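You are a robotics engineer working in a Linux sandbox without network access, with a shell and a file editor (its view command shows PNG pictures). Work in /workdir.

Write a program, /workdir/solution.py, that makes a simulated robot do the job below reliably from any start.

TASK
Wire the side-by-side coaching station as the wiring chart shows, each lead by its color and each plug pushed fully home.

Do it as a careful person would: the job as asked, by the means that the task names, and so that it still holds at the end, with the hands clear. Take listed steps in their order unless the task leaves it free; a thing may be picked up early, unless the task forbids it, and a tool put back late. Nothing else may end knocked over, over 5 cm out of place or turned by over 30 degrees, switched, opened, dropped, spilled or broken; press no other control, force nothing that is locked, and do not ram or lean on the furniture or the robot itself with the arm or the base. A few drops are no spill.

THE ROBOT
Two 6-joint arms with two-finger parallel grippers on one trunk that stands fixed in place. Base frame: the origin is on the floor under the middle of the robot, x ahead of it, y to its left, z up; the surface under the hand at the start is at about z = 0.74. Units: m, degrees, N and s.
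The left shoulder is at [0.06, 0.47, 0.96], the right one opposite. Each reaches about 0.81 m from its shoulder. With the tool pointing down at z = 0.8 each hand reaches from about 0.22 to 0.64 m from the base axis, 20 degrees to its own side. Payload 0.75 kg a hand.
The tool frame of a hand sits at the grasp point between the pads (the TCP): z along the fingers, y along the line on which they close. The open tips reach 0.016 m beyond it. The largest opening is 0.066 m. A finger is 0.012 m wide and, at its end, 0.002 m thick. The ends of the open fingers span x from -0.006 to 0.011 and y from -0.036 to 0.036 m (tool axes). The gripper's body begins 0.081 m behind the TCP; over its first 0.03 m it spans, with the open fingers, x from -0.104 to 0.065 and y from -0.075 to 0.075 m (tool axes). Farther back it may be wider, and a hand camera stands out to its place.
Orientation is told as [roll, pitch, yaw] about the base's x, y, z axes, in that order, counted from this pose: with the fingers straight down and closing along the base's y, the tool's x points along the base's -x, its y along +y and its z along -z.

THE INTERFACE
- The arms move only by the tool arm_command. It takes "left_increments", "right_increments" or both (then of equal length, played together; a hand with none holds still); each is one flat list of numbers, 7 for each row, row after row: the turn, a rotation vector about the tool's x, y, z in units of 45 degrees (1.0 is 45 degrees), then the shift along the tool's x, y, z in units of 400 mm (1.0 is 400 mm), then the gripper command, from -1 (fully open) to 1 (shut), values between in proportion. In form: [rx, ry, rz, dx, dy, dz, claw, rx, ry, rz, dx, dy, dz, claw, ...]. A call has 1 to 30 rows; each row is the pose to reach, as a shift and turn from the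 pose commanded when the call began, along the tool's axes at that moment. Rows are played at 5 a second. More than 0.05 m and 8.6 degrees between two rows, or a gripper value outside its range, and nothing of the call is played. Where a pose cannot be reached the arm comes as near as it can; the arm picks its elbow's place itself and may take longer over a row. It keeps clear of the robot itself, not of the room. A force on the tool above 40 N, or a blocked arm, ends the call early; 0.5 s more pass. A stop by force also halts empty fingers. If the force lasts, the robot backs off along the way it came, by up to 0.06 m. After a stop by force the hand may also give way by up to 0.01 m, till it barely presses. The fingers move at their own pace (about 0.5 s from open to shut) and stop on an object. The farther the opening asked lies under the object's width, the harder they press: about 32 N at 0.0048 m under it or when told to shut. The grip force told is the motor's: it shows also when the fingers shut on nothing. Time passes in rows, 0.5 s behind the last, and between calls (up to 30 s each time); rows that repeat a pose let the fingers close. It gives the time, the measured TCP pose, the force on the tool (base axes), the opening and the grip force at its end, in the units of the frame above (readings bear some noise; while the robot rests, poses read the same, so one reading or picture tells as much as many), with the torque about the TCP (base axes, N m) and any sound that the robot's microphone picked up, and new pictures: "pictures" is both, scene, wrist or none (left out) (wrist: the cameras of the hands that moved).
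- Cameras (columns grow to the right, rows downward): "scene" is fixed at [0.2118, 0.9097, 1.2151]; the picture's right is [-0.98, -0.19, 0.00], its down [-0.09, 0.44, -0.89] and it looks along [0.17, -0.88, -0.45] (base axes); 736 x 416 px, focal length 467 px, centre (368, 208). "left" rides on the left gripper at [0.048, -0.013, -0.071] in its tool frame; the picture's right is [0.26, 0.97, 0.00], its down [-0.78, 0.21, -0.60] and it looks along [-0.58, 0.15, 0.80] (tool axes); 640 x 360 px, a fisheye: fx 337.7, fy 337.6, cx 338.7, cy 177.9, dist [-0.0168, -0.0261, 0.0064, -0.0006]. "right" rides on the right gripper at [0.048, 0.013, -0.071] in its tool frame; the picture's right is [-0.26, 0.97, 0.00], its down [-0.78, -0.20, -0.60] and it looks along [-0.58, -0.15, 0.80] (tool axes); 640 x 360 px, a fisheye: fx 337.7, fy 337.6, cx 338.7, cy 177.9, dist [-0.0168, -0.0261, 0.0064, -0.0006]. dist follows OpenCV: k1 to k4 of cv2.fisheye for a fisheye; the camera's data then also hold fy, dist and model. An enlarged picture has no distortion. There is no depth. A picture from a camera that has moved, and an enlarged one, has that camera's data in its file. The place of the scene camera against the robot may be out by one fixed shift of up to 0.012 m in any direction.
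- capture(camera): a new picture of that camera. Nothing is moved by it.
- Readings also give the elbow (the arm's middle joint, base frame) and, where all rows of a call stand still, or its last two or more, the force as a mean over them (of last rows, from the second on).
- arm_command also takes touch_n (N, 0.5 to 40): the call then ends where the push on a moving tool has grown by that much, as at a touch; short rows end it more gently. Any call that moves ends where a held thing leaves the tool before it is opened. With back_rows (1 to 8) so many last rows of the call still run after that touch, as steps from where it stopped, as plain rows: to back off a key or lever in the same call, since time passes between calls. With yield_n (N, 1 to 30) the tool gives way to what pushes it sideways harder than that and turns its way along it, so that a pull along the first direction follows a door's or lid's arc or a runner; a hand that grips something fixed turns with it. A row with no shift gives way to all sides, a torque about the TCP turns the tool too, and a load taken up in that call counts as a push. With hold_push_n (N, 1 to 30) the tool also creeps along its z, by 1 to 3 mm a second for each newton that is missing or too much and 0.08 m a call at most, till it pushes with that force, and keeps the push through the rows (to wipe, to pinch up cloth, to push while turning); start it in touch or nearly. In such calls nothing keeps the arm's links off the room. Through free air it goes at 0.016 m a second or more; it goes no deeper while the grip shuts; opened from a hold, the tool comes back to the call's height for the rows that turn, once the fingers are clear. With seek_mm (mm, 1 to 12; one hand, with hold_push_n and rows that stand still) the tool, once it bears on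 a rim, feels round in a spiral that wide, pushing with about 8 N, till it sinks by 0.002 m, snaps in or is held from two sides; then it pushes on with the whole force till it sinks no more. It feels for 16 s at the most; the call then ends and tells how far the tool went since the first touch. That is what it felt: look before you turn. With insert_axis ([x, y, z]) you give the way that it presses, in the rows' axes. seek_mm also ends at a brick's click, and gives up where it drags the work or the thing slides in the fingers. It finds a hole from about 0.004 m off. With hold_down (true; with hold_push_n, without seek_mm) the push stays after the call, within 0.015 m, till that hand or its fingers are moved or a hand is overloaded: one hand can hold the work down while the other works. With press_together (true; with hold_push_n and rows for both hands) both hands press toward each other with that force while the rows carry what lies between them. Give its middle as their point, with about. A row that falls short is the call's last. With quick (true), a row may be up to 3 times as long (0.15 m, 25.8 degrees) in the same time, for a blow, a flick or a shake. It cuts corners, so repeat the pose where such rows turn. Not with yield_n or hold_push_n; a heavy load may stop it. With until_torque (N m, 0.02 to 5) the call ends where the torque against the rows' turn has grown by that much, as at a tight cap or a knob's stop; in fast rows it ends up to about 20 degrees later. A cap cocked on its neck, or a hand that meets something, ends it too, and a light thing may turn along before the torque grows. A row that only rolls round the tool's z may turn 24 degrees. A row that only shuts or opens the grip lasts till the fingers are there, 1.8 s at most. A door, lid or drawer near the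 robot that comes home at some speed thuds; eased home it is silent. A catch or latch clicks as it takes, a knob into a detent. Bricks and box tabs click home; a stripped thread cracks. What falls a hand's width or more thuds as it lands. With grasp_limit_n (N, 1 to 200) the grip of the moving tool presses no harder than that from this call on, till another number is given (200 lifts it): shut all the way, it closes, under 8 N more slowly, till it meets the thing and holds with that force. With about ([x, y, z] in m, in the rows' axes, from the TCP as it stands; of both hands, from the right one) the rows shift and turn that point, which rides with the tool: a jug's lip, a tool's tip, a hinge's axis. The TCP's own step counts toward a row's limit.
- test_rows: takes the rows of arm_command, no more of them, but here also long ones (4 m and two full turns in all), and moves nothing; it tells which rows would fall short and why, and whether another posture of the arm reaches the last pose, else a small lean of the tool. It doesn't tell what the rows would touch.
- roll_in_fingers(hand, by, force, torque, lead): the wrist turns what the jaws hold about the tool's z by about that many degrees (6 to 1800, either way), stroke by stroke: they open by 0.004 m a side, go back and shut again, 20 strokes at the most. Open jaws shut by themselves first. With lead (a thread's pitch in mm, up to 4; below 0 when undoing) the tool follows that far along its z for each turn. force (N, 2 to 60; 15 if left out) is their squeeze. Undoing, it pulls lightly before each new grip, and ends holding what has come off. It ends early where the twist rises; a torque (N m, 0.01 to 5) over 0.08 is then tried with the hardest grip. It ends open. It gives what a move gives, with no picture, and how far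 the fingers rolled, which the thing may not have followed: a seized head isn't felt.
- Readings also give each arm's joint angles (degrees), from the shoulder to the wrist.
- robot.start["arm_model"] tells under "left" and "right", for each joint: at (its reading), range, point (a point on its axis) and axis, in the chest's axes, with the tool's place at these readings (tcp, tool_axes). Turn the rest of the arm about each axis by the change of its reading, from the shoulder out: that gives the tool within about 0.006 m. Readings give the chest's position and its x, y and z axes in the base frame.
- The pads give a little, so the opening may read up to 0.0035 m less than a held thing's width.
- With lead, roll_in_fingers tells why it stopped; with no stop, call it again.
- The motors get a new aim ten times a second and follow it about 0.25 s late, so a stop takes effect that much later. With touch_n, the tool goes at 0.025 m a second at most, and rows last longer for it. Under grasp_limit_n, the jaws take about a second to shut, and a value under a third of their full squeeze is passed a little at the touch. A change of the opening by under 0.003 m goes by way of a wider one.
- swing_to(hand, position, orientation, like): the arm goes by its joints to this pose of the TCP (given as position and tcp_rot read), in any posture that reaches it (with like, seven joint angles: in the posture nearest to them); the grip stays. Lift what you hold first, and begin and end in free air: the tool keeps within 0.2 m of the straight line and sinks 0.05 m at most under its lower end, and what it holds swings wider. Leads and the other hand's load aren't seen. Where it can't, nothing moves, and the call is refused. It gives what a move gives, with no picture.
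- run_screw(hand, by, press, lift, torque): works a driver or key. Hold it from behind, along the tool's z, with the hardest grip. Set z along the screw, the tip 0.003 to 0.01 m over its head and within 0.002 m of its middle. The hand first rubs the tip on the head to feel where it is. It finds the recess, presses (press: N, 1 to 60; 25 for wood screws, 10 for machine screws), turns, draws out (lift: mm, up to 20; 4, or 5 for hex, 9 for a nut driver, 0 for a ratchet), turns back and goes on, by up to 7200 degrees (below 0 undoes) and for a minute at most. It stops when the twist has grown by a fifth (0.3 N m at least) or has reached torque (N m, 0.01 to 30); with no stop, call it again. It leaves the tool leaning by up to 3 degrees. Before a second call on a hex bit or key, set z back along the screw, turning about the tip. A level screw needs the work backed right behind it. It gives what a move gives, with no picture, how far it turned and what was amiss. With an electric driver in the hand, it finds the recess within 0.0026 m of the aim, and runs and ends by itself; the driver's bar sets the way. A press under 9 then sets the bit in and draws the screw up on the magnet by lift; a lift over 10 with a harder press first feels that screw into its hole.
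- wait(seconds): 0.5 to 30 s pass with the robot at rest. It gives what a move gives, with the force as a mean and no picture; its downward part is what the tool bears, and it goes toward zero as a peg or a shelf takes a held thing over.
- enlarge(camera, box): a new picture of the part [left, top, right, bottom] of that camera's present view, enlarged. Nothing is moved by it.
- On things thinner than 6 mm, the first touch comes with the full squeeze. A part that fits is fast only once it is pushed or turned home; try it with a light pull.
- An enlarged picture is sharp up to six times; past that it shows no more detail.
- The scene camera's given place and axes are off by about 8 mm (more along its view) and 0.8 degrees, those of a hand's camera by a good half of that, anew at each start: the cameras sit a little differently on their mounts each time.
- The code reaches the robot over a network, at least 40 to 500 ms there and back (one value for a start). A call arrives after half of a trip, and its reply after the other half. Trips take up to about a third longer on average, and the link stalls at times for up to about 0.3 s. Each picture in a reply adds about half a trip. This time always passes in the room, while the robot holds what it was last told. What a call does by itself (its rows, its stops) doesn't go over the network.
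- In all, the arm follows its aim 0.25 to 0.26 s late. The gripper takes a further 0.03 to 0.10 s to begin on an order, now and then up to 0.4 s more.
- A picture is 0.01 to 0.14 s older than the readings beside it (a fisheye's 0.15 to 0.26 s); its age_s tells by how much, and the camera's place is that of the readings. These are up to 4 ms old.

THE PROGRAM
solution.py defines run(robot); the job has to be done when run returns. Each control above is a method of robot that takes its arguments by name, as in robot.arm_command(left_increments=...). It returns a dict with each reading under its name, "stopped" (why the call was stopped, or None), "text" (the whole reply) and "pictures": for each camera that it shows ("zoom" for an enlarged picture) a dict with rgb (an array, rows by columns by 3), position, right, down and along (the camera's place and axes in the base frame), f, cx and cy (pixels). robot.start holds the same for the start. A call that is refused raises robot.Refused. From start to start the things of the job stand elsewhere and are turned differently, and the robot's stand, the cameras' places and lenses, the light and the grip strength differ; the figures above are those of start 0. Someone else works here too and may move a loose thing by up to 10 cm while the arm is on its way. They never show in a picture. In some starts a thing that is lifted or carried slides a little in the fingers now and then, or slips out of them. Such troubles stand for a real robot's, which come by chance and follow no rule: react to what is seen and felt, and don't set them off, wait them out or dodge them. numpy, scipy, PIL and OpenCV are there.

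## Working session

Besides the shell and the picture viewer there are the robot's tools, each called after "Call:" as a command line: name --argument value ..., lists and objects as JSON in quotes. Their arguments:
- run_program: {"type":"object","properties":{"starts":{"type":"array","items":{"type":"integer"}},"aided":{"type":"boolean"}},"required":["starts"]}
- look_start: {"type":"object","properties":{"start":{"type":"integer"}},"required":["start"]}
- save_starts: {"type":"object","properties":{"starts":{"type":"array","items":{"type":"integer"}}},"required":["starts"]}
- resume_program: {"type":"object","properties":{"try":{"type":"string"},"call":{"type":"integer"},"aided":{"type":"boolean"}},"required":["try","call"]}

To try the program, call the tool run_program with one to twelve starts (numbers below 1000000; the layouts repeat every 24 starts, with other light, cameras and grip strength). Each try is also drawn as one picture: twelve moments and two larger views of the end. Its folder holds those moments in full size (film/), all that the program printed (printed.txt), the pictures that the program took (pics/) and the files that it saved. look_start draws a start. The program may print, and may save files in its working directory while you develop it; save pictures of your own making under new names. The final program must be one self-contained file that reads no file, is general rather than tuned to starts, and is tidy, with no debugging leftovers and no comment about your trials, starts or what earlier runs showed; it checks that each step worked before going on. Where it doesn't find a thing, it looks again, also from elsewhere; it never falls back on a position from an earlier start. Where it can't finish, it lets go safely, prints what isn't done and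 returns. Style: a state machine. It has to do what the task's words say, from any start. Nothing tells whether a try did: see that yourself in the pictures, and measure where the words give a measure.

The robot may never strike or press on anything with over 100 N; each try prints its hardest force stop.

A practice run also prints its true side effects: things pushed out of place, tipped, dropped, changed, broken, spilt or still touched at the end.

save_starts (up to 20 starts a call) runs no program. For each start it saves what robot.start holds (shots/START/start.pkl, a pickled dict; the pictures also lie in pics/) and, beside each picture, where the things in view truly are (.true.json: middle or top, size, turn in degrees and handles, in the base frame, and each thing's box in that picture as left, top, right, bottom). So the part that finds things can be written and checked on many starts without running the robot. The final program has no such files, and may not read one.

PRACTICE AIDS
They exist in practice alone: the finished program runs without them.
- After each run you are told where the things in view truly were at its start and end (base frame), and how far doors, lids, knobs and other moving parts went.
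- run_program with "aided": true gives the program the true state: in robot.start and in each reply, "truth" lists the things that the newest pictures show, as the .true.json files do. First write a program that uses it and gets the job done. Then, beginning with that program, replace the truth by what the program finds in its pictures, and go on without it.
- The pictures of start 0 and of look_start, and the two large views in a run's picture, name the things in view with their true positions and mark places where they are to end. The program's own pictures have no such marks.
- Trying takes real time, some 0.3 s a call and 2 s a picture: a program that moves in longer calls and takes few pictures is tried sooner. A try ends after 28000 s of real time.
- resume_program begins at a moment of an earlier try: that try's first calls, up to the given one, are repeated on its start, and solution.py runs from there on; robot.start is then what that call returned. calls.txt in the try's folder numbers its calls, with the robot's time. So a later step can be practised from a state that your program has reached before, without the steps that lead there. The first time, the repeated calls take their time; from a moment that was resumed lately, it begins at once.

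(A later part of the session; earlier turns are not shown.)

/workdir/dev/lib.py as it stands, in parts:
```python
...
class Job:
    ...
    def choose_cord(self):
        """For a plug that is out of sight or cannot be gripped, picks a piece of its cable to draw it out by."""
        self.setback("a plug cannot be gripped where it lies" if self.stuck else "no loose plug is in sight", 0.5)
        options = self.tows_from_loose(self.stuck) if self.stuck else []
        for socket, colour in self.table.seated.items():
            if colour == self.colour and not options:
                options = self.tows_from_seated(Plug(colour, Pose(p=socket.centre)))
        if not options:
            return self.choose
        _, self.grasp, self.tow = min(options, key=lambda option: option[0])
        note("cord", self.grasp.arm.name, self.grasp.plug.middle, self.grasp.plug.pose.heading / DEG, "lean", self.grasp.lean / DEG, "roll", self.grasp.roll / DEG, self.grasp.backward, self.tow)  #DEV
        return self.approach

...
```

Call:
run_program --starts '[49,50,52,53,56,59,61,64,65,66,67,68]' --aided true

```text
start 49: the program ran to its end; ended at 543 s after 316 calls; force stops 1, the hardest at 40 N; side effects: none; picture: runs/016_start49/film.png
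truly, at the start (base frame, m): green lead middle [0.384, 0.365, 0.743]; green plug middle [0.424, 0.494, 0.746], turned -27.0 degrees; green plug middle [0.467, 0.472, 0.746], turned -27.0 degrees; black lead middle [0.297, -0.13, 0.741]; black plug middle [0.34, -0.002, 0.746], turned -29.0 degrees; black plug middle [0.382, -0.026, 0.746], turned -29.0 degrees; white lead middle [0.325, -0.328, 0.742]; white plug middle [0.355, -0.199, 0.745], turned -24.0 degrees; white plug middle [0.399, -0.218, 0.745], turned -23.0 degrees; yellow lead middle [0.502, 0.235, 0.743]; yellow plug middle [0.478, 0.368, 0.746], turned 0.0 degrees; yellow plug middle [0.526, 0.368, 0.746], turned 0.0 degrees; red lead middle [0.416, -0.039, 0.743]; red plug middle [0.446, 0.093, 0.746], turned -23.0 degrees; red plug middle [0.49, 0.074, 0.746], turned -23.0 degrees; blue lead middle [0.513, -0.352, 0.743]
truly, at the end (base frame, m): green lead middle [0.443, 0.264, 0.752]; green plug middle [0.569, 0.355, 0.768], turned -90.0 degrees; green plug middle [0.569, 0.175, 0.768], turned -90.0 degrees; black lead middle [0.438, 0.016, 0.753]; black plug middle [0.568, 0.055, 0.768], turned -90.0 degrees; black plug middle [0.568, -0.035, 0.768], turned -91.0 degrees; white lead middle [0.438, -0.286, 0.752]; white plug middle [0.567, -0.241, 0.768], turned -90.0 degrees; white plug middle [0.567, -0.315, 0.768], turned -90.0 degrees; yellow lead middle [0.475, 0.142, 0.75]; yellow plug middle [0.569, 0.135, 0.768], turned -90.0 degrees; red lead middle [0.461, -0.052, 0.753]; red plug middle [0.569, 0.095, 0.768], turned -90.0 degrees; red plug middle [0.569, -0.199, 0.768], turned -90.0 degrees; blue lead middle [0.453, -0.229, 0.753]; blue plug middle [0.568, -0.105, 0.768], turned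 -90.0 degrees
All plugs are home.

start 50: the program ran to its end; ended at 709 s after 352 calls; force stops 0; side effects: none; picture: runs/016_start50/film.png
truly, at the start (base frame, m): green lead middle [0.261, 0.278, 0.742]; green plug middle [0.29, 0.41, 0.746], turned -23.0 degrees; green plug middle [0.334, 0.391, 0.746], turned -23.0 degrees; black lead middle [0.358, -0.03, 0.743]; black plug middle [0.311, 0.096, 0.746], turned 10.0 degrees; black plug middle [0.358, 0.104, 0.746], turned 10.0 degrees; white lead middle [0.262, -0.327, 0.742]; white plug middle [0.274, -0.195, 0.745], turned -15.0 degrees; white plug middle [0.32, -0.207, 0.745], turned -15.0 degrees; yellow lead middle [0.269, 0.132, 0.743]; yellow plug middle [0.273, 0.266, 0.746], turned -11.0 degrees; yellow plug middle [0.322, 0.257, 0.746], turned -13.0 degrees; red lead middle [0.489, -0.123, 0.743]; red plug middle [0.44, -0.006, 0.746], turned 24.0 degrees; red plug middle [0.483, 0.014, 0.746], turned 24.0 degrees; blue lead middle [0.402, -0.232, 0.743]
truly, at the end (base frame, m): green lead middle [0.399, 0.238, 0.754]; green plug middle [0.518, 0.355, 0.768], turned -90.0 degrees; green plug middle [0.519, 0.175, 0.768], turned -90.0 degrees; black lead middle [0.423, -0.046, 0.752]; black plug middle [0.518, 0.054, 0.768], turned -90.0 degrees; black plug middle [0.518, -0.035, 0.769], turned -90.0 degrees; white lead middle [0.387, -0.282, 0.753]; white plug middle [0.516, -0.241, 0.768], turned -90.0 degrees; white plug middle [0.516, -0.315, 0.768], turned -90.0 degrees; yellow lead middle [0.389, 0.201, 0.754]; yellow plug middle [0.519, 0.26, 0.768], turned -90.0 degrees; yellow plug middle [0.519, 0.135, 0.768], turned -90.0 degrees; red lead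 middle [0.451, -0.098, 0.758]; red plug middle [0.519, 0.094, 0.768], turned -89.0 degrees; red plug middle [0.519, -0.199, 0.768], turned -89.0 degrees; blue lead middle [0.425, -0.221, 0.755]
All plugs are home.

start 52: the program ran to its end; ended at 585 s after 312 calls; force stops 0; side effects: none; picture: runs/016_start52/film.png
truly, at the start (base frame, m): green lead middle [0.523, 0.217, 0.743]; green plug middle [0.479, 0.345, 0.746], turned 9.0 degrees; green plug middle [0.526, 0.352, 0.746], turned 9.0 degrees; black lead middle [0.423, -0.032, 0.744]; black plug middle [0.376, 0.102, 0.746], turned 14.0 degrees; black plug middle [0.426, 0.094, 0.746], turned 15.0 degrees; white lead middle [0.34, -0.275, 0.742]; white plug middle [0.341, -0.142, 0.745], turned -6.0 degrees; white plug middle [0.367, -0.15, 0.745], turned -3.0 degrees; yellow lead middle [0.549, 0.408, 0.766]; yellow plug middle [0.475, 0.509, 0.746], turned 34.0 degrees; yellow plug middle [0.515, 0.536, 0.746], turned 34.0 degrees; red lead middle [0.491, -0.069, 0.743]; red plug middle [0.502, 0.055, 0.746], turned -20.0 degrees; red plug middle [0.546, 0.064, 0.746], turned -14.0 degrees; blue lead middle [0.455, -0.222, 0.743]
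truly, at the end (base frame, m): green lead middle [0.443, 0.364, 0.752]; green plug middle [0.569, 0.454, 0.768], turned -89.0 degrees; green plug middle [0.569, 0.275, 0.768], turned -90.0 degrees; black lead middle [0.438, 0.097, 0.755]; black plug middle [0.568, 0.155, 0.769], turned -90.0 degrees; black plug middle [0.569, 0.065, 0.768], turned -90.0 degrees; white lead middle [0.437, -0.183, 0.754]; white plug middle [0.566, -0.141, 0.768], turned -90.0 degrees; white plug middle [0.566, -0.215, 0.768], turned -90.0 degrees; yellow lead middle [0.529, 0.361, 0.757]; yellow plug middle [0.569, 0.36, 0.768], turned 91.0 degrees; yellow plug middle [0.569, 0.235, 0.768], turned -90.0 degrees; red lead middle [0.478, 0.044, 0.759]; red plug middle [0.569, 0.195, 0.768], turned -89.0 degrees; red plug middle [0.569, -0.099, 0.768], turned -90.0 degrees; blue lead middle [0.453, -0.13, 0.751]
All plugs are home.

start 53: the program crashed; ended at 1501 s after 714 calls; force stops 0; side effects: none; picture: runs/016_start53/film.png
truly, at the start (base frame, m): green lead middle [0.286, 0.235, 0.744]; green plug middle [0.245, 0.365, 0.746], turned 7.0 degrees; green plug middle [0.293, 0.368, 0.746], turned 8.0 degrees; black lead middle [0.288, 0.023, 0.743]; black plug middle [0.248, 0.151, 0.746], turned 8.0 degrees; black plug middle [0.295, 0.159, 0.747], turned 7.0 degrees; white lead middle [0.293, -0.276, 0.742]; white plug middle [0.234, -0.157, 0.745], turned 16.0 degrees; white plug middle [0.281, -0.144, 0.745], turned 16.0 degrees; yellow lead middle [0.321, 0.325, 0.743]; yellow plug middle [0.327, 0.46, 0.746], turned -12.0 degrees; yellow plug middle [0.373, 0.45, 0.746], turned -13.0 degrees; red lead middle [0.381, -0.055, 0.743];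 red plug middle [0.363, 0.062, 0.746], turned 23.0 degrees; red plug middle [0.407, 0.08, 0.746], turned 23.0 degrees; blue lead middle [0.383, -0.262, 0.743]
truly, at the end (base frame, m): green lead middle [0.343, 0.362, 0.753]; green plug middle [0.469, 0.455, 0.768], turned -90.0 degrees; green plug middle [0.469, 0.275, 0.768], turned -90.0 degrees; black lead middle [0.262, 0.117, 0.719]; black plug middle [0.169, 0.128, 0.552], turned 12.0 degrees; black plug middle [0.466, 0.066, 0.768], turned -94.0 degrees; white lead middle [0.339, -0.192, 0.752]; white plug middle [0.466, -0.141, 0.768], turned -90.0 degrees; white plug middle [0.466, -0.215, 0.768], turned -90.0 degrees; yellow lead middle [0.34, 0.303, 0.751]; yellow plug middle [0.469, 0.36, 0.768], turned -90.0 degrees; yellow plug middle [0.469, 0.235, 0.768], turned -90.0 degrees; red lead middle [0.371, 0.055, 0.754]; red plug middle [0.469, 0.195, 0.768], turned -90.0 degrees; red plug middle [0.469, -0.099, 0.768], turned -91.0 degrees; blue lead middle [0.353, -0.129, 0.753]
Traceback (most recent call last):
  File "solution.py", line 2047, in run
    Job(robot).run()
    ~~~~~~~~~~~~~~^^
  File "solution.py", line 1628, in run
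    self.finish()
    ~~~~~~~~~~~^^
  File "solution.py", line 1632, in finish
    for step in [self.put_back] * self.holding + [self.let_go] * (self.arm.opening == 0) + [self.arm.park]:
                                                 ~~~~~~~~~~~~~~^~~~~~~~~~~~~~~~~~~~~~~~~
TypeError: can't multiply sequence by non-int of type 'numpy.bool'

start 56: the program ran to its end; ended at 698 s after 376 calls; force stops 1, the hardest at 40 N; side effects: none; picture: runs/016_start56/film.png
truly, at the start (base frame, m): green lead middle [0.26, 0.237, 0.743]; green plug middle [0.295, 0.367, 0.746], turned -25.0 degrees; green plug middle [0.339, 0.346, 0.746], turned -25.0 degrees; black lead middle [0.273, -0.242, 0.743]; black plug middle [0.254, -0.109, 0.746], turned -2.0 degrees; black plug middle [0.302, -0.111, 0.746], turned -2.0 degrees; white lead middle [0.244, -0.494, 0.742]; white plug middle [0.255, -0.362, 0.745], turned -15.0 degrees; white plug middle [0.301, -0.375, 0.745], turned -15.0 degrees; yellow lead middle [0.448, 0.206, 0.743]; yellow plug middle [0.423, 0.338, 0.746], turned 4.0 degrees; yellow plug middle [0.47, 0.341, 0.746], turned 4.0 degrees; red lead middle [0.339, -0.146, 0.743]; red plug middle [0.344, -0.008, 0.746], turned -20.0 degrees; red plug middle [0.389, -0.025, 0.746], turned -20.0 degrees; blue lead middle [0.339, -0.404, 0.743]
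truly, at the end (base frame, m): green lead middle [0.342, 0.163, 0.753]; green plug middle [0.469, 0.255, 0.767], turned -90.0 degrees; green plug middle [0.468, 0.075, 0.768], turned -90.0 degrees; black lead middle [0.338, -0.093, 0.752]; black plug middle [0.469, -0.045, 0.768], turned -90.0 degrees; black plug middle [0.469, -0.135, 0.768], turned -90.0 degrees; white lead middle [0.338, -0.38, 0.751]; white plug middle [0.466, -0.341, 0.767], turned -90.0 degrees; white plug middle [0.467, -0.415, 0.768], turned -90.0 degrees; yellow lead middle [0.339, 0.1, 0.752]; yellow plug middle [0.469, 0.16, 0.768], turned -90.0 degrees; yellow plug middle [0.468, 0.035, 0.768], turned -90.0 degrees; red lead middle [0.365, -0.166, 0.75]; red plug middle [0.469, -0.005, 0.768], turned -90.0 degrees; red plug middle [0.469, -0.299, 0.768], turned -91.0 degrees; blue lead middle [0.361, -0.349, 0.756]
All plugs are home.

start 59: the program ran to its end; ended at 745 s after 374 calls; force stops 0; side effects: none; picture: runs/016_start59/film.png
truly, at the start (base frame, m): green lead middle [0.347, 0.085, 0.744]; green plug middle [0.317, 0.217, 0.746], turned 3.0 degrees; green plug middle [0.365, 0.218, 0.746], turned 4.0 degrees; black lead middle [0.288, -0.097, 0.743]; black plug middle [0.239, 0.028, 0.746], turned 11.0 degrees; black plug middle [0.286, 0.038, 0.746], turned 11.0 degrees; white lead middle [0.264, -0.378, 0.742]; white plug middle [0.239, -0.248, 0.745], turned 1.0 degrees; white plug middle [0.287, -0.248, 0.745], turned 1.0 degrees; yellow lead middle [0.366, 0.18, 0.743]; yellow plug middle [0.321, 0.306, 0.746], turned 9.0 degrees; yellow plug middle [0.368, 0.315, 0.746], turned 10.0 degrees; red lead middle [0.381, -0.201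, 0.743]; red plug middle [0.372, -0.09, 0.746], turned 25.0 degrees; red plug middle [0.415, -0.07, 0.746], turned 25.0 degrees; blue lead middle [0.358, -0.426, 0.743]
truly, at the end (base frame, m): green lead middle [0.348, 0.204, 0.754]; green plug middle [0.469, 0.305, 0.768], turned -90.0 degrees; green plug middle [0.469, 0.125, 0.768], turned -90.0 degrees; black lead middle [0.338, -0.043, 0.753]; black plug middle [0.468, 0.005, 0.769], turned -90.0 degrees; black plug middle [0.468, -0.085, 0.768], turned -90.0 degrees; white lead middle [0.337, -0.333, 0.753]; white plug middle [0.466, -0.291, 0.768], turned -90.0 degrees; white plug middle [0.466, -0.365, 0.768], turned -90.0 degrees; yellow lead middle [0.358, 0.165, 0.757]; yellow plug middle [0.469, 0.21, 0.768], turned -90.0 degrees; yellow plug middle [0.469, 0.085, 0.768], turned -90.0 degrees; red lead middle [0.367, -0.095, 0.754]; red plug middle [0.469, 0.045, 0.768], turned -90.0 degrees; red plug middle [0.469, -0.249, 0.768], turned -90.0 degrees; blue lead middle [0.353, -0.28, 0.751]
All plugs are home.

start 61: the program ran to its end; ended at 638 s after 352 calls; force stops 0; side effects: none; picture: runs/016_start61/film.png
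truly, at the start (base frame, m): green lead middle [0.367, 0.258, 0.743]; green plug middle [0.362, 0.39, 0.746], turned -8.0 degrees; green plug middle [0.409, 0.383, 0.746], turned -8.0 degrees; black lead middle [0.427, -0.261, 0.743]; black plug middle [0.375, -0.135, 0.747], turned 9.0 degrees; black plug middle [0.424, -0.129, 0.746], turned 14.0 degrees; white lead middle [0.304, -0.449, 0.742]; white plug middle [0.264, -0.322, 0.745], turned 7.0 degrees; white plug middle [0.312, -0.317, 0.745], turned 7.0 degrees; yellow lead middle [0.29, 0.041, 0.743]; yellow plug middle [0.28, 0.175, 0.746], turned -6.0 degrees; yellow plug middle [0.328, 0.17, 0.746], turned -6.0 degrees; red lead middle [0.36, -0.179, 0.743]; red plug middle [0.356, -0.044, 0.746], turned -7.0 degrees; red plug middle [0.403, -0.052, 0.746], turned -5.0 degrees; blue lead middle [0.438, -0.461, 0.743]
truly, at the end (base frame, m): green lead middle [0.344, 0.167, 0.751]; green plug middle [0.469, 0.255, 0.768], turned -90.0 degrees; green plug middle [0.469, 0.075, 0.768], turned -90.0 degrees; black lead middle [0.342, -0.111, 0.751]; black plug middle [0.468, -0.045, 0.768], turned -90.0 degrees; black plug middle [0.468, -0.135, 0.768], turned -90.0 degrees; white lead middle [0.338, -0.386, 0.753]; white plug middle [0.466, -0.341, 0.768], turned -90.0 degrees; white plug middle [0.466, -0.415, 0.768], turned -90.0 degrees; yellow lead middle [0.422, 0.05, 0.755]; yellow plug middle [0.469, 0.16, 0.768], turned -89.0 degrees; yellow plug middle [0.469, 0.035, 0.768], turned -90.0 degrees; red lead middle [0.37, -0.149, 0.756]; red plug middle [0.469, -0.005, 0.768], turned -90.0 degrees; red plug middle [0.469, -0.299, 0.768], turned -90.0 degrees; blue lead middle [0.353, -0.327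, 0.752]
All plugs are home.

start 64: the program ran to its end; ended at 625 s after 323 calls; force stops 0; side effects: none; picture: runs/016_start64/film.png
truly, at the start (base frame, m): green lead middle [0.336, 0.252, 0.743]; green plug middle [0.244, 0.352, 0.746], turned 33.0 degrees; green plug middle [0.285, 0.377, 0.746], turned 33.0 degrees; black lead middle [0.302, -0.144, 0.743]; black plug middle [0.273, -0.012, 0.746], turned 2.0 degrees; black plug middle [0.321, -0.01, 0.746], turned 2.0 degrees; white lead middle [0.409, -0.506, 0.742]; white plug middle [0.376, -0.378, 0.745], turned 4.0 degrees; white plug middle [0.424, -0.374, 0.745], turned 4.0 degrees; yellow lead middle [0.397, 0.178, 0.744]; yellow plug middle [0.379, 0.31, 0.746], turned 0.0 degrees; yellow plug middle [0.426, 0.311, 0.746], turned -3.0 degrees; red lead middle [0.443, -0.173, 0.76]; red plug middle [0.386, -0.083, 0.746], turned 36.0 degrees; red plug middle [0.426, -0.054, 0.746], turned 36.0 degrees; blue lead middle [0.416, -0.369, 0.746]
truly, at the end (base frame, m): green lead middle [0.345, 0.211, 0.751]; green plug middle [0.469, 0.305, 0.768], turned -90.0 degrees; green plug middle [0.469, 0.125, 0.768], turned -90.0 degrees; black lead middle [0.338, -0.042, 0.754]; black plug middle [0.468, 0.005, 0.768], turned -90.0 degrees; black plug middle [0.468, -0.085, 0.768], turned -90.0 degrees; white lead middle [0.338, -0.329, 0.752]; white plug middle [0.466, -0.291, 0.768], turned -90.0 degrees; white plug middle [0.466, -0.365, 0.768], turned -90.0 degrees; yellow lead middle [0.34, 0.139, 0.751]; yellow plug middle [0.469, 0.21, 0.768], turned -90.0 degrees; red lead middle [0.397, -0.111, 0.759]; red plug middle [0.469, 0.045, 0.768], turned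 -90.0 degrees; red plug middle [0.469, -0.249, 0.768], turned -90.0 degrees; blue lead middle [0.351, -0.28, 0.756]; blue plug middle [0.468, -0.155, 0.768], turned -90.0 degrees
All plugs are home.

start 65: the program ran to its end; ended at 691 s after 359 calls; force stops 1, the hardest at 40 N; side effects: none; picture: runs/016_start65/film.png
truly, at the start (base frame, m): green lead middle [0.438, 0.203, 0.743]; green plug middle [0.346, 0.302, 0.746], turned 33.0 degrees; green plug middle [0.386, 0.328, 0.746], turned 33.0 degrees; black lead middle [0.36, -0.059, 0.758]; black plug middle [0.371, 0.008, 0.746], turned 7.0 degrees; black plug middle [0.419, 0.013, 0.746], turned 7.0 degrees; white lead middle [0.324, -0.256, 0.742]; white plug middle [0.336, -0.124, 0.745], turned -16.0 degrees; white plug middle [0.382, -0.137, 0.745], turned -16.0 degrees; yellow lead middle [0.511, 0.383, 0.743]; red lead middle [0.449, -0.061, 0.743]; red plug middle [0.484, 0.071, 0.746], turned -30.0 degrees; red plug middle [0.526, 0.047, 0.746], turned -30.0 degrees; blue lead middle [0.459, -0.348, 0.743]; blue plug middle [0.484, -0.216, 0.746], turned -21.0 degrees; blue plug middle [0.529, -0.233, 0.746], turned -21.0 degrees
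truly, at the end (base frame, m): green lead middle [0.507, 0.315, 0.753]; green plug middle [0.569, 0.405, 0.768], turned -90.0 degrees; green plug middle [0.569, 0.225, 0.768], turned -89.0 degrees; black lead middle [0.538, 0.076, 0.768]; black plug middle [0.569, 0.104, 0.768], turned -90.0 degrees; black plug middle [0.568, 0.015, 0.768], turned -89.0 degrees; white lead middle [0.459, -0.278, 0.754]; white plug middle [0.566, -0.193, 0.768], turned -85.0 degrees; white plug middle [0.566, -0.265, 0.768], turned -90.0 degrees; yellow lead middle [0.454, 0.245, 0.751]; yellow plug middle [0.569, 0.31, 0.768], turned -90.0 degrees; red lead middle [0.467, -0.002, 0.754]; red plug middle [0.569, 0.145, 0.768], turned -89.0 degrees; red plug middle [0.569, -0.149, 0.768], turned -91.0 degrees; blue lead middle [0.453, -0.179, 0.751]; blue plug middle [0.568, -0.055, 0.768], turned -90.0 degrees
All plugs are home.

start 66: the program ran to its end; ended at 589 s after 338 calls; force stops 0; side effects: none; picture: runs/016_start66/film.png
truly, at the start (base frame, m): green lead middle [0.329, 0.341, 0.743]; green plug middle [0.364, 0.471, 0.746], turned -25.0 degrees; green plug middle [0.407, 0.451, 0.746], turned -25.0 degrees; black lead middle [0.361, -0.051, 0.743]; black plug middle [0.294, 0.066, 0.746], turned 20.0 degrees; black plug middle [0.339, 0.082, 0.746], turned 20.0 degrees; white lead middle [0.292, -0.379, 0.742]; white plug middle [0.309, -0.248, 0.745], turned -18.0 degrees; white plug middle [0.355, -0.263, 0.745], turned -18.0 degrees; yellow lead middle [0.37, 0.215, 0.743]; yellow plug middle [0.411, 0.344, 0.746], turned -28.0 degrees; yellow plug middle [0.453, 0.321, 0.746], turned -28.0 degrees; red lead middle [0.469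, -0.064, 0.743]; red plug middle [0.39, 0.045, 0.746], turned 25.0 degrees; red plug middle [0.433, 0.066, 0.746], turned 25.0 degrees; blue lead middle [0.453, -0.348, 0.743]
truly, at the end (base frame, m): green lead middle [0.393, 0.263, 0.753]; green plug middle [0.519, 0.355, 0.768], turned -90.0 degrees; green plug middle [0.519, 0.175, 0.768], turned -90.0 degrees; black lead middle [0.388, 0.007, 0.753]; black plug middle [0.519, 0.055, 0.768], turned -90.0 degrees; black plug middle [0.518, -0.035, 0.768], turned -90.0 degrees; white lead middle [0.388, -0.266, 0.753]; white plug middle [0.516, -0.241, 0.768], turned -90.0 degrees; white plug middle [0.516, -0.315, 0.768], turned -90.0 degrees; yellow lead middle [0.389, 0.195, 0.751]; yellow plug middle [0.519, 0.26, 0.768], turned -90.0 degrees; yellow plug middle [0.519, 0.135, 0.768], turned -90.0 degrees; red lead middle [0.469, -0.05, 0.758]; red plug middle [0.519, 0.095, 0.768], turned -91.0 degrees; red plug middle [0.519, -0.199, 0.768], turned -90.0 degrees; blue lead middle [0.403, -0.233, 0.753]
All plugs are home.

start 67: the program ran to its end; ended at 1362 s after 658 calls; force stops 2, the hardest at 40 N; side effects: none; picture: runs/016_start67/film.png
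truly, at the start (base frame, m): green lead middle [0.405, 0.288, 0.743]; green plug middle [0.352, 0.401, 0.746], turned 31.0 degrees; green plug middle [0.392, 0.426, 0.746], turned 31.0 degrees; black lead middle [0.324, -0.02, 0.743]; black plug middle [0.328, 0.114, 0.746], turned -12.0 degrees; black plug middle [0.375, 0.104, 0.746], turned -12.0 degrees; white lead middle [0.492, -0.375, 0.742]; white plug middle [0.472, -0.244, 0.745], turned -2.0 degrees; white plug middle [0.52, -0.245, 0.745], turned -2.0 degrees; yellow lead middle [0.449, 0.175, 0.743]; yellow plug middle [0.47, 0.312, 0.746], turned -32.0 degrees; yellow plug middle [0.511, 0.287, 0.746], turned -32.0 degrees; red lead middle [0.475, -0.084, 0.743]; red plug middle [0.482, 0.051, 0.746], turned -13.0 degrees; red plug middle [0.529, 0.04, 0.746], turned -13.0 degrees; blue lead middle [0.408, -0.272, 0.743]
truly, at the end (base frame, m): green lead middle [0.444, 0.326, 0.752]; green plug middle [0.569, 0.405, 0.768], turned -90.0 degrees; green plug middle [0.569, 0.225, 0.768], turned -90.0 degrees; black lead middle [0.469, 0.076, 0.763]; black plug middle [0.568, 0.015, 0.768], turned -92.0 degrees; black plug middle [0.473, -0.02, 0.747], turned -99.0 degrees; white lead middle [0.438, -0.229, 0.751]; white plug middle [0.566, -0.191, 0.768], turned -90.0 degrees; white plug middle [0.566, -0.265, 0.768], turned -90.0 degrees; yellow lead middle [0.442, 0.229, 0.752]; yellow plug middle [0.569, 0.31, 0.768], turned -90.0 degrees; yellow plug middle [0.569, 0.185, 0.768], turned -90.0 degrees; red lead middle [0.463, 0.001, 0.751]; red plug middle [0.569, 0.145, 0.768], turned -89.0 degrees; red plug middle [0.569, -0.149, 0.768], turned -91.0 degrees; blue lead middle [0.452,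 -0.181, 0.754]
Not done, or not seen done: black lead into splitter PHONE

start 68: the program ran to its end; ended at 697 s after 342 calls; force stops 0; side effects: none; picture: runs/016_start68/film.png
truly, at the start (base frame, m): green lead middle [0.287, 0.212, 0.743]; green plug middle [0.283, 0.347, 0.746], turned -8.0 degrees; green plug middle [0.33, 0.34, 0.746], turned -8.0 degrees; black lead middle [0.266, -0.03, 0.742]; black plug middle [0.312, 0.097, 0.746], turned -30.0 degrees; black plug middle [0.353, 0.072, 0.746], turned -30.0 degrees; white lead middle [0.282, -0.327, 0.742]; white plug middle [0.303, -0.196, 0.745], turned -19.0 degrees; white plug middle [0.348, -0.212, 0.745], turned -19.0 degrees; yellow lead middle [0.458, 0.339, 0.743]; yellow plug middle [0.504, 0.466, 0.746], turned -30.0 degrees; red lead middle [0.422, -0.157, 0.743]; red plug middle [0.453, -0.034, 0.746], turned -11.0 degrees; red plug middle [0.5, -0.043, 0.746], turned -11.0 degrees; blue lead middle [0.425, -0.37, 0.743]; blue plug middle [0.419, -0.235, 0.746], turned -8.0 degrees
truly, at the end (base frame, m): green lead middle [0.393, 0.263, 0.753]; green plug middle [0.519, 0.355, 0.768], turned -90.0 degrees; green plug middle [0.519, 0.175, 0.768], turned -90.0 degrees; black lead middle [0.399, -0.009, 0.756]; black plug middle [0.518, 0.055, 0.768], turned -90.0 degrees; black plug middle [0.518, -0.035, 0.768], turned -90.0 degrees; white lead middle [0.435, -0.346, 0.753]; white plug middle [0.517, -0.241, 0.768], turned -90.0 degrees; white plug middle [0.517, -0.315, 0.768], turned -90.0 degrees; yellow lead middle [0.398, 0.194, 0.752]; yellow plug middle [0.519, 0.135, 0.768], turned -90.0 degrees; yellow plug middle [0.519, 0.26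, 0.768], turned -90.0 degrees; red lead middle [0.413, -0.048, 0.753]; red plug middle [0.519, 0.095, 0.768], turned -90.0 degrees; red plug middle [0.519, -0.199, 0.768], turned -90.0 degrees; blue lead middle [0.403, -0.231, 0.751]
All plugs are home.
```

```bash
cd /workdir/dev; python ins.py 016_start{53,67,65} 2>&1 | sed 's/ it sank and be//g; s/a plug cannot be gripped where it lies/STUCK/g; s/no loose plug is in sight/NONE/g; s/<search>/S/g' | cut -c1-330; python ins.py 016_start{49,50,52,56,59,61,64,66,68} | sed 's/ it sank and be//g; s/a plug cannot be gripped where it lies/STUCK/g; s/no loose plug is in sight/NONE/g; s/<search>/S/g' | grep '####\|!!\|<\|force' | cut -c1-260
```

```text
##### 016_start53
  74 yell COAC L [-107 358 6] 77 l22 r0 |h0.54 p-0 x0.1 6s/6.6 SNAP S
 119 yell LINE L [-154 353 6] 79 l16 r0 |h0.51 p-0 x0.0 5s/6.8 SNAP
 150 blue VOIC R [-36 -231 6] 74 l22 r-12 |h0.61 p0 x-0.2 8s/13.4 SNAP S
 192 blue NET R [-83 -218 6] 73 l22 r0 |h0.63 p-0 x-0.1 4s/9.2 SNAP
 228 red INPU R [-71 -10 6] 113 l22 r-12 |h0.47 p-0 x-0.2 4s/6.6 SNAP S
 273 red RECO L [-117 -37 6] 97 l16 r0 |h0.50 p-0 x0.0 5s/6.6 SNAP
 308 whit USB R [-199 -232 5] 106 l22 r0 |h0.59 p-1 x-1.2 6s/6.8 SNAP S
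 349 whit USB R [-247 -242 5] 99 l22 r12 |h0.62 p-1 x-0.6 5s/9.0 SNAP
 379 gree TRAI L [-187 276 6] 92 l22 r0 |h0.52 p-0 x-0.4 4s/13.0 SNAP S
 419 gree LINE L [-240 267 6] 89 l16 r12 |h0.45 p-0 x-0.3 4s/6.8 SNAP
 454 blac PHON L [-232 61 6] 97 l22 r12  !!(459.9) it is not where it was seen
 460 blac AUDI L [-198 66 6] 101 l22 r12  !!(463.6) it is not where it was seen S
 472 blac AUDI L [-195 204 6] 81 l22 r0 |h0.49 p0 x0.0 5s/7.8 SNAP S !!(559.6) NONE
 566 blac None cord L [-261 36 2] 102 l22 r22  !!(572.5) it does not lie as it seemed to !!(572.5) STUCK
 580 blac None cord L [-270 65 2] 99 l22 r30  <put_down> S !!(657.0) NONE
 662 blac None cord R [-259 18 2] 95 l22 r22  <put_down> S !!(742.2) NONE
 747 blac None cord L [-240 -73 2] 151 l22 r0  <put_down> S !!(825.5) NONE
 830 blac None cord L [-222 34 2] 160 l22 r0  <put_down> S !!(899.7) NONE
 906 blac None cord L [-245 36 2] -178 l22 r0  <put_down> S !!(989.5) NONE
 994 blac None cord L [-206 18 2] 164 l22 r0  <put_down> S !!(1067.0) NONE
1070 blac None cord L [-216 48 2] 169 l22 r0  !!(1083.3) it does not lie as it seemed to S !!(1135.3) NONE
1138 blac None cord L [-212 49 2] 164 l38 r0  !!(1151.3) it does not lie as it seemed to S !!(1211.9) NONE
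1215 blac None cord L [-247 52 2] -174 l22 r0  <put_down> S !!(1297.1) NONE
1303 blac None cord L [-206 41 2] 172 l22 r-12  <put_down> S !!(1378.0) NONE
1381 blac None cord L [-219 51 2] 172 l22 r12  <put_down> S !!(1468.0) NONE
1475 blac None cord L [-188 40 2] 172 l22 r0  <put_down>
 end 1501.0

##### 016_start67
  77 whit USB R [-59 -282 5] 88 l22 r0 |h0.50 p-1 x-1.0 8s/6.1 SNAP S
 122 whit USB R [-107 -277 5] 66 l22 r0 |h0.56 p-0 x-0.6 6s/6.8 SNAP
 152 yell COAC L [-70 246 6] 58 l22 r0 |h0.54 p1 x-0.2 4s/7.0 SNAP S
 189 yell LINE L [-115 234 6] 58 l22 r0 |h0.47 p-0 x0.1 4s/7.2 SNAP
 222 red INPU R [-51 -1 6] 77 l38 r-12 |h0.37 p-0 x0.1 3s/8.7 17s/1.6|h0.40 p-4 x-0.4 5s/6.5 SNAP S
 294 red RECO L [-105 -44 6] 73 l16 r-30 |h0.50 p-0 x-0.0 6s/17.3 SNAP
 333 blue VOIC R [-132 -184 6] 83 l22 r0  !!(341.7) it is not where it was seen S
 346 blue VOIC R [-140 -95 6] 80 l22 r0 |h0.54 p-1 x-0.1 18s/1.1|h0.55 p-1 x-0.5 4s/6.6 SNAP S
 407 blue NET R [-180 -139 6] 68 l38 r12 |h0.48 p0 x-0.1 8s/7.0 SNAP
 451 blac PHON L [-251 73 6] 79 l22 r0 |h0.50 p-0 x0.4 18s/3.0|h0.54 p-14 x-1.5 4s/13.9 the held thing !!(519.0) the plug is not fully home <press> 16s/3.6 SNAP S
 546 blac AUDI L [-185 121 6] 126 l30 r12 |h0.50 p-1 x0.6 5s/21.0 the held thing !!(589.6) the plug is not in its socket S
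 598 blac AUDI L [-13 -38 6] 6 l38 r-12  !!(604.8) it is not where it was seen S !!(614.5) STUCK
 619 blac None cord L [-49 -45 2] -3 l22 r-12  !!(630.0) it does not lie as it seemed to S !!(635.2) STUCK
 639 blac None cord L [-55 -53 2] -6 l22 r-12  !!(648.3) it is not where it was seen
 648 blac AUDI L [-17 -46 6] 5 l38 r-12  !!(652.0) it is not where it was seen S
 658 gree TRAI L [-186 385 6] 120 l22 r0 |h0.50 p-0 x-0.3 8s/7.7 SNAP S
 703 gree LINE L [-214 339 6] 102 l16 r0 |h0.44 p-1 x-0.2 5s/7.5 SNAP S
 750 blac AUDI L [-9 -12 6] 10 l46 r-12  !!(758.8) it is not where it was seen S !!(772.5) STUCK
 776 blac None cord L [-41 -13 2] 10 l22 r-12  !!(787.2) it does not lie as it seemed to !!(787.2) STUCK
 796 blac None cord L [-205 -15 2] -148 l22 r0  !!(804.9) it does not lie as it seemed to S !!(821.2) STUCK
 834 blac None cord L [-66 51 2] 23 l38 r0  <put_down> S
 867 blac AUDI L [-68 123 6] 57 l46 r0  !!(874.2) it does not lie as it seemed to
 874 blac AUDI L [-68 126 6] 52 l38 r0  !!(887.2) the plug is not held by its sides <put_down> S
 915 blac AUDI L [-137 91 6] -174 l30 r0 |h0.43 p1 x0.4 6s/37.2 !!(957.3) the plug is not fully home <press> 12s/2.1 SNAP the force on t !!(974.6) the plug is not in its socket S
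 998 blac AUDI L [-24 -32 6] -35 l38 r0  !!(1006.1) it is not where it was seen S !!(1028.5) STUCK
1034 blac None cord L [-50 -9 2] -49 l22 r12  <put_down> S
1069 blac AUDI L [-76 -43 6] -5 l38 r0 |h0.49 p0 x-0.2 3s/0.3|h0.55 p-1 x1.2 3s/5.8 5s/10.6 SNAP the force on t !!(1122.5) the plug is not in its socket S
1125 blac PHON L [-99 -27 6] -6 l22 r-12 |h0.46 p-0 x0.6 18s/7.1|h0.55 p-38 x-6.4 !!(1174.8) the plug does not go in as it is held <put_down> S
1187 blac PHON L [-157 87 6] -57 l22 r-12 |h0.47 p-0 x0.2 18s/4.1|h0.60 p-20 x-3.4 !!(1229.8) the plug does not go in as it is held <put_down> S
1242 blac PHON L [-99 7 6] -32 l30 r12 |h0.48 p-0 x0.7 14s/1.2|h0.45 p-13 x0.7 8s/0.8|h0.54 p2 x-1.1 17s/33.7|h0.30 p11 x0.9 !!(1324.8) the plug does not go in as it is held <put_down>
 end 1361.5

##### 016_start65
  78 yell COAC L [21 443 6] 65 l22 r-12  B <put_down> S
 104 yell COAC L [-38 435 6] 59 l22 r0 |h0.50 p-0 x0.1 5s/13.3 SNAP S
 148 yell LINE L [-203 365 6] 115 l22 r0 |h0.45 p0 x-0.1 5s/13.8 SNAP
 185 blue VOIC R [-51 -272 6] 68 l22 r0 |h0.61 p-2 x-0.3 4s/6.2 SNAP S
 221 blue NET R [-98 -255 6] 47 l30 r12 |h0.58 p0 x-0.5 5s/6.1 SNAP
 255 red INPU R [-55 6 6] 60 l30 r-12 |h0.41 p-0 x-0.0 6s/7.0 SNAP S
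 295 red RECO L [-108 -17 6] 66 l16 r-22 |h0.49 p-0 x0.2 4s/7.4|h0.52 p-12 x0.3 4s/11.3 18s/-0.2 !!(361.6) the plug is not fully home <press> 15s/2.6 SNAP
 384 blac AUDI R [-160 -26 6] 96 l46 r0 |h0.17 p-1 x0.4 4s/10.5 SNAP S
 431 blac PHON L [-205 -17 6] 159 l16 r12 |h0.50 p-1 x0.8 5s/6.6 SNAP the force on t
 480 whit USB R [-244 -162 5] 74 l22 r12 |h0.54 p-2 x-1.1 4s/6.5 SNAP S
 519 whit USB R [-220 -158 5] 97 l22 r0 |h0.52 p-0 x-0.1 6s/6.5 SNAP S
 557 gree TRAI L [-233 260 6] 124 l22 r0  !!(570.8) a finger came down on something S
 582 gree LINE L [-250 250 6] 130 l22 r12 |h0.50 p-0 x0.1 5s/13.9 SNAP S
 625 gree TRAI L [-264 326 6] 174 l22 r-12 |h0.51 p-0 x-0.3 7s/6.7 SNAP
 end 691.1
##### 016_start49
 214 red INPU R [-90 83 6] 66 l38 r0  !!(218.9) it does not lie as it seemed to
##### 016_start50
 146 red RECO R [-81 -122 6] 96 l22 r0  <put_down> S
 257 blue NET R [-150 -90 6] 84 l22 r0  <put_down> S
 571 yell LINE L [-249 271 6] 93 l22 r0  !!(579.7) it is not where it was seen S
##### 016_start52
##### 016_start56
 201 red RECO R [-131 99 6] 98 l22 r0 |h0.49 p-0 x-0.3 9s/21.0|h0.13 p25 x1.9 !!(244.4) the plug does not go in as it is held <put_down> S
 356 gree LINE L [-184 473 6] 77 l22 r0 |h0.47 p-1 x-0.5 3s/9.1|h0.52 p-12 x-2.0 18s/5.2 19s/1.9 !!(441.6) a move was interrupted (stopped in row 1 (left hand): the held thing left the tool; the <recover>
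 614 blac PHON R [-225 0 6] 86 l22 r0 |h0.54 p-0 x0.3 4s/8.8 SNAP !!(670.6) the plug is not fully home <press> 15s/6.3 SNAP
##### 016_start59
 213 red RECO R [-114 -50 6] 101 l38 r0 |h0.36 p-0 x-0.1 4s/7.6|h0.46 p-10 x1.7 4s/7.7|h0.47 p-10 x-0.3 !!(270.5) the plug does not go in as it is held <put_down> S
 412 gree TRAI L [-114 276 6] 93 l22 r0  !!(417.5) it is not where it was seen
 488 whit USB R [-193 -185 5] 91 l16 r0  !!(495.7) it does not lie as it seemed to
 496 whit USB R [-207 -164 5] 91 l16 r0 |h0.56 p-3 x-1.8 !!(515.8) the plug does not go in as it is held <put_down> S
 607 blac PHON R [-240 87 6] 102 l22 r0  !!(613.1) it does not lie as it seemed to
 613 blac AUDI R [-226 101 6] 111 l22 r0  !!(623.2) a finger came down on something S
##### 016_start61
 361 yell COAC L [-152 279 6] 84 l22 r0  !!(370.0) it is not where it was seen S
 558 whit USB R [-216 -209 5] 92 l16 r12  !!(571.0) the plug is not held by its sides <put_down> S
##### 016_start64
 281 red RECO R [-98 -81 6] 74 l30 r12 |h0.48 p-0 x-0.3 5s/7.5|h0.58 p-14 x-0.8 !!(311.5) the plug does not go in as it is held <put_down> S
 366 blue VOIC R [-103 -181 6] 108 l16 r0  !!(375.5) it does not lie as it seemed to
##### 016_start66
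 256 red RECO R [-125 26 6] 111 l22 r0  <put_down> S
 406 whit USB R [-178 -253 5] 54 l16 r12  !!(420.4) the fingers shut on nothing S
##### 016_start68
  84 yell COAC L [15 450 6] 59 l22 r0  B <put_down> S
 247 red RECO R [-103 -94 6] 73 l22 r0  <put_down> S
```

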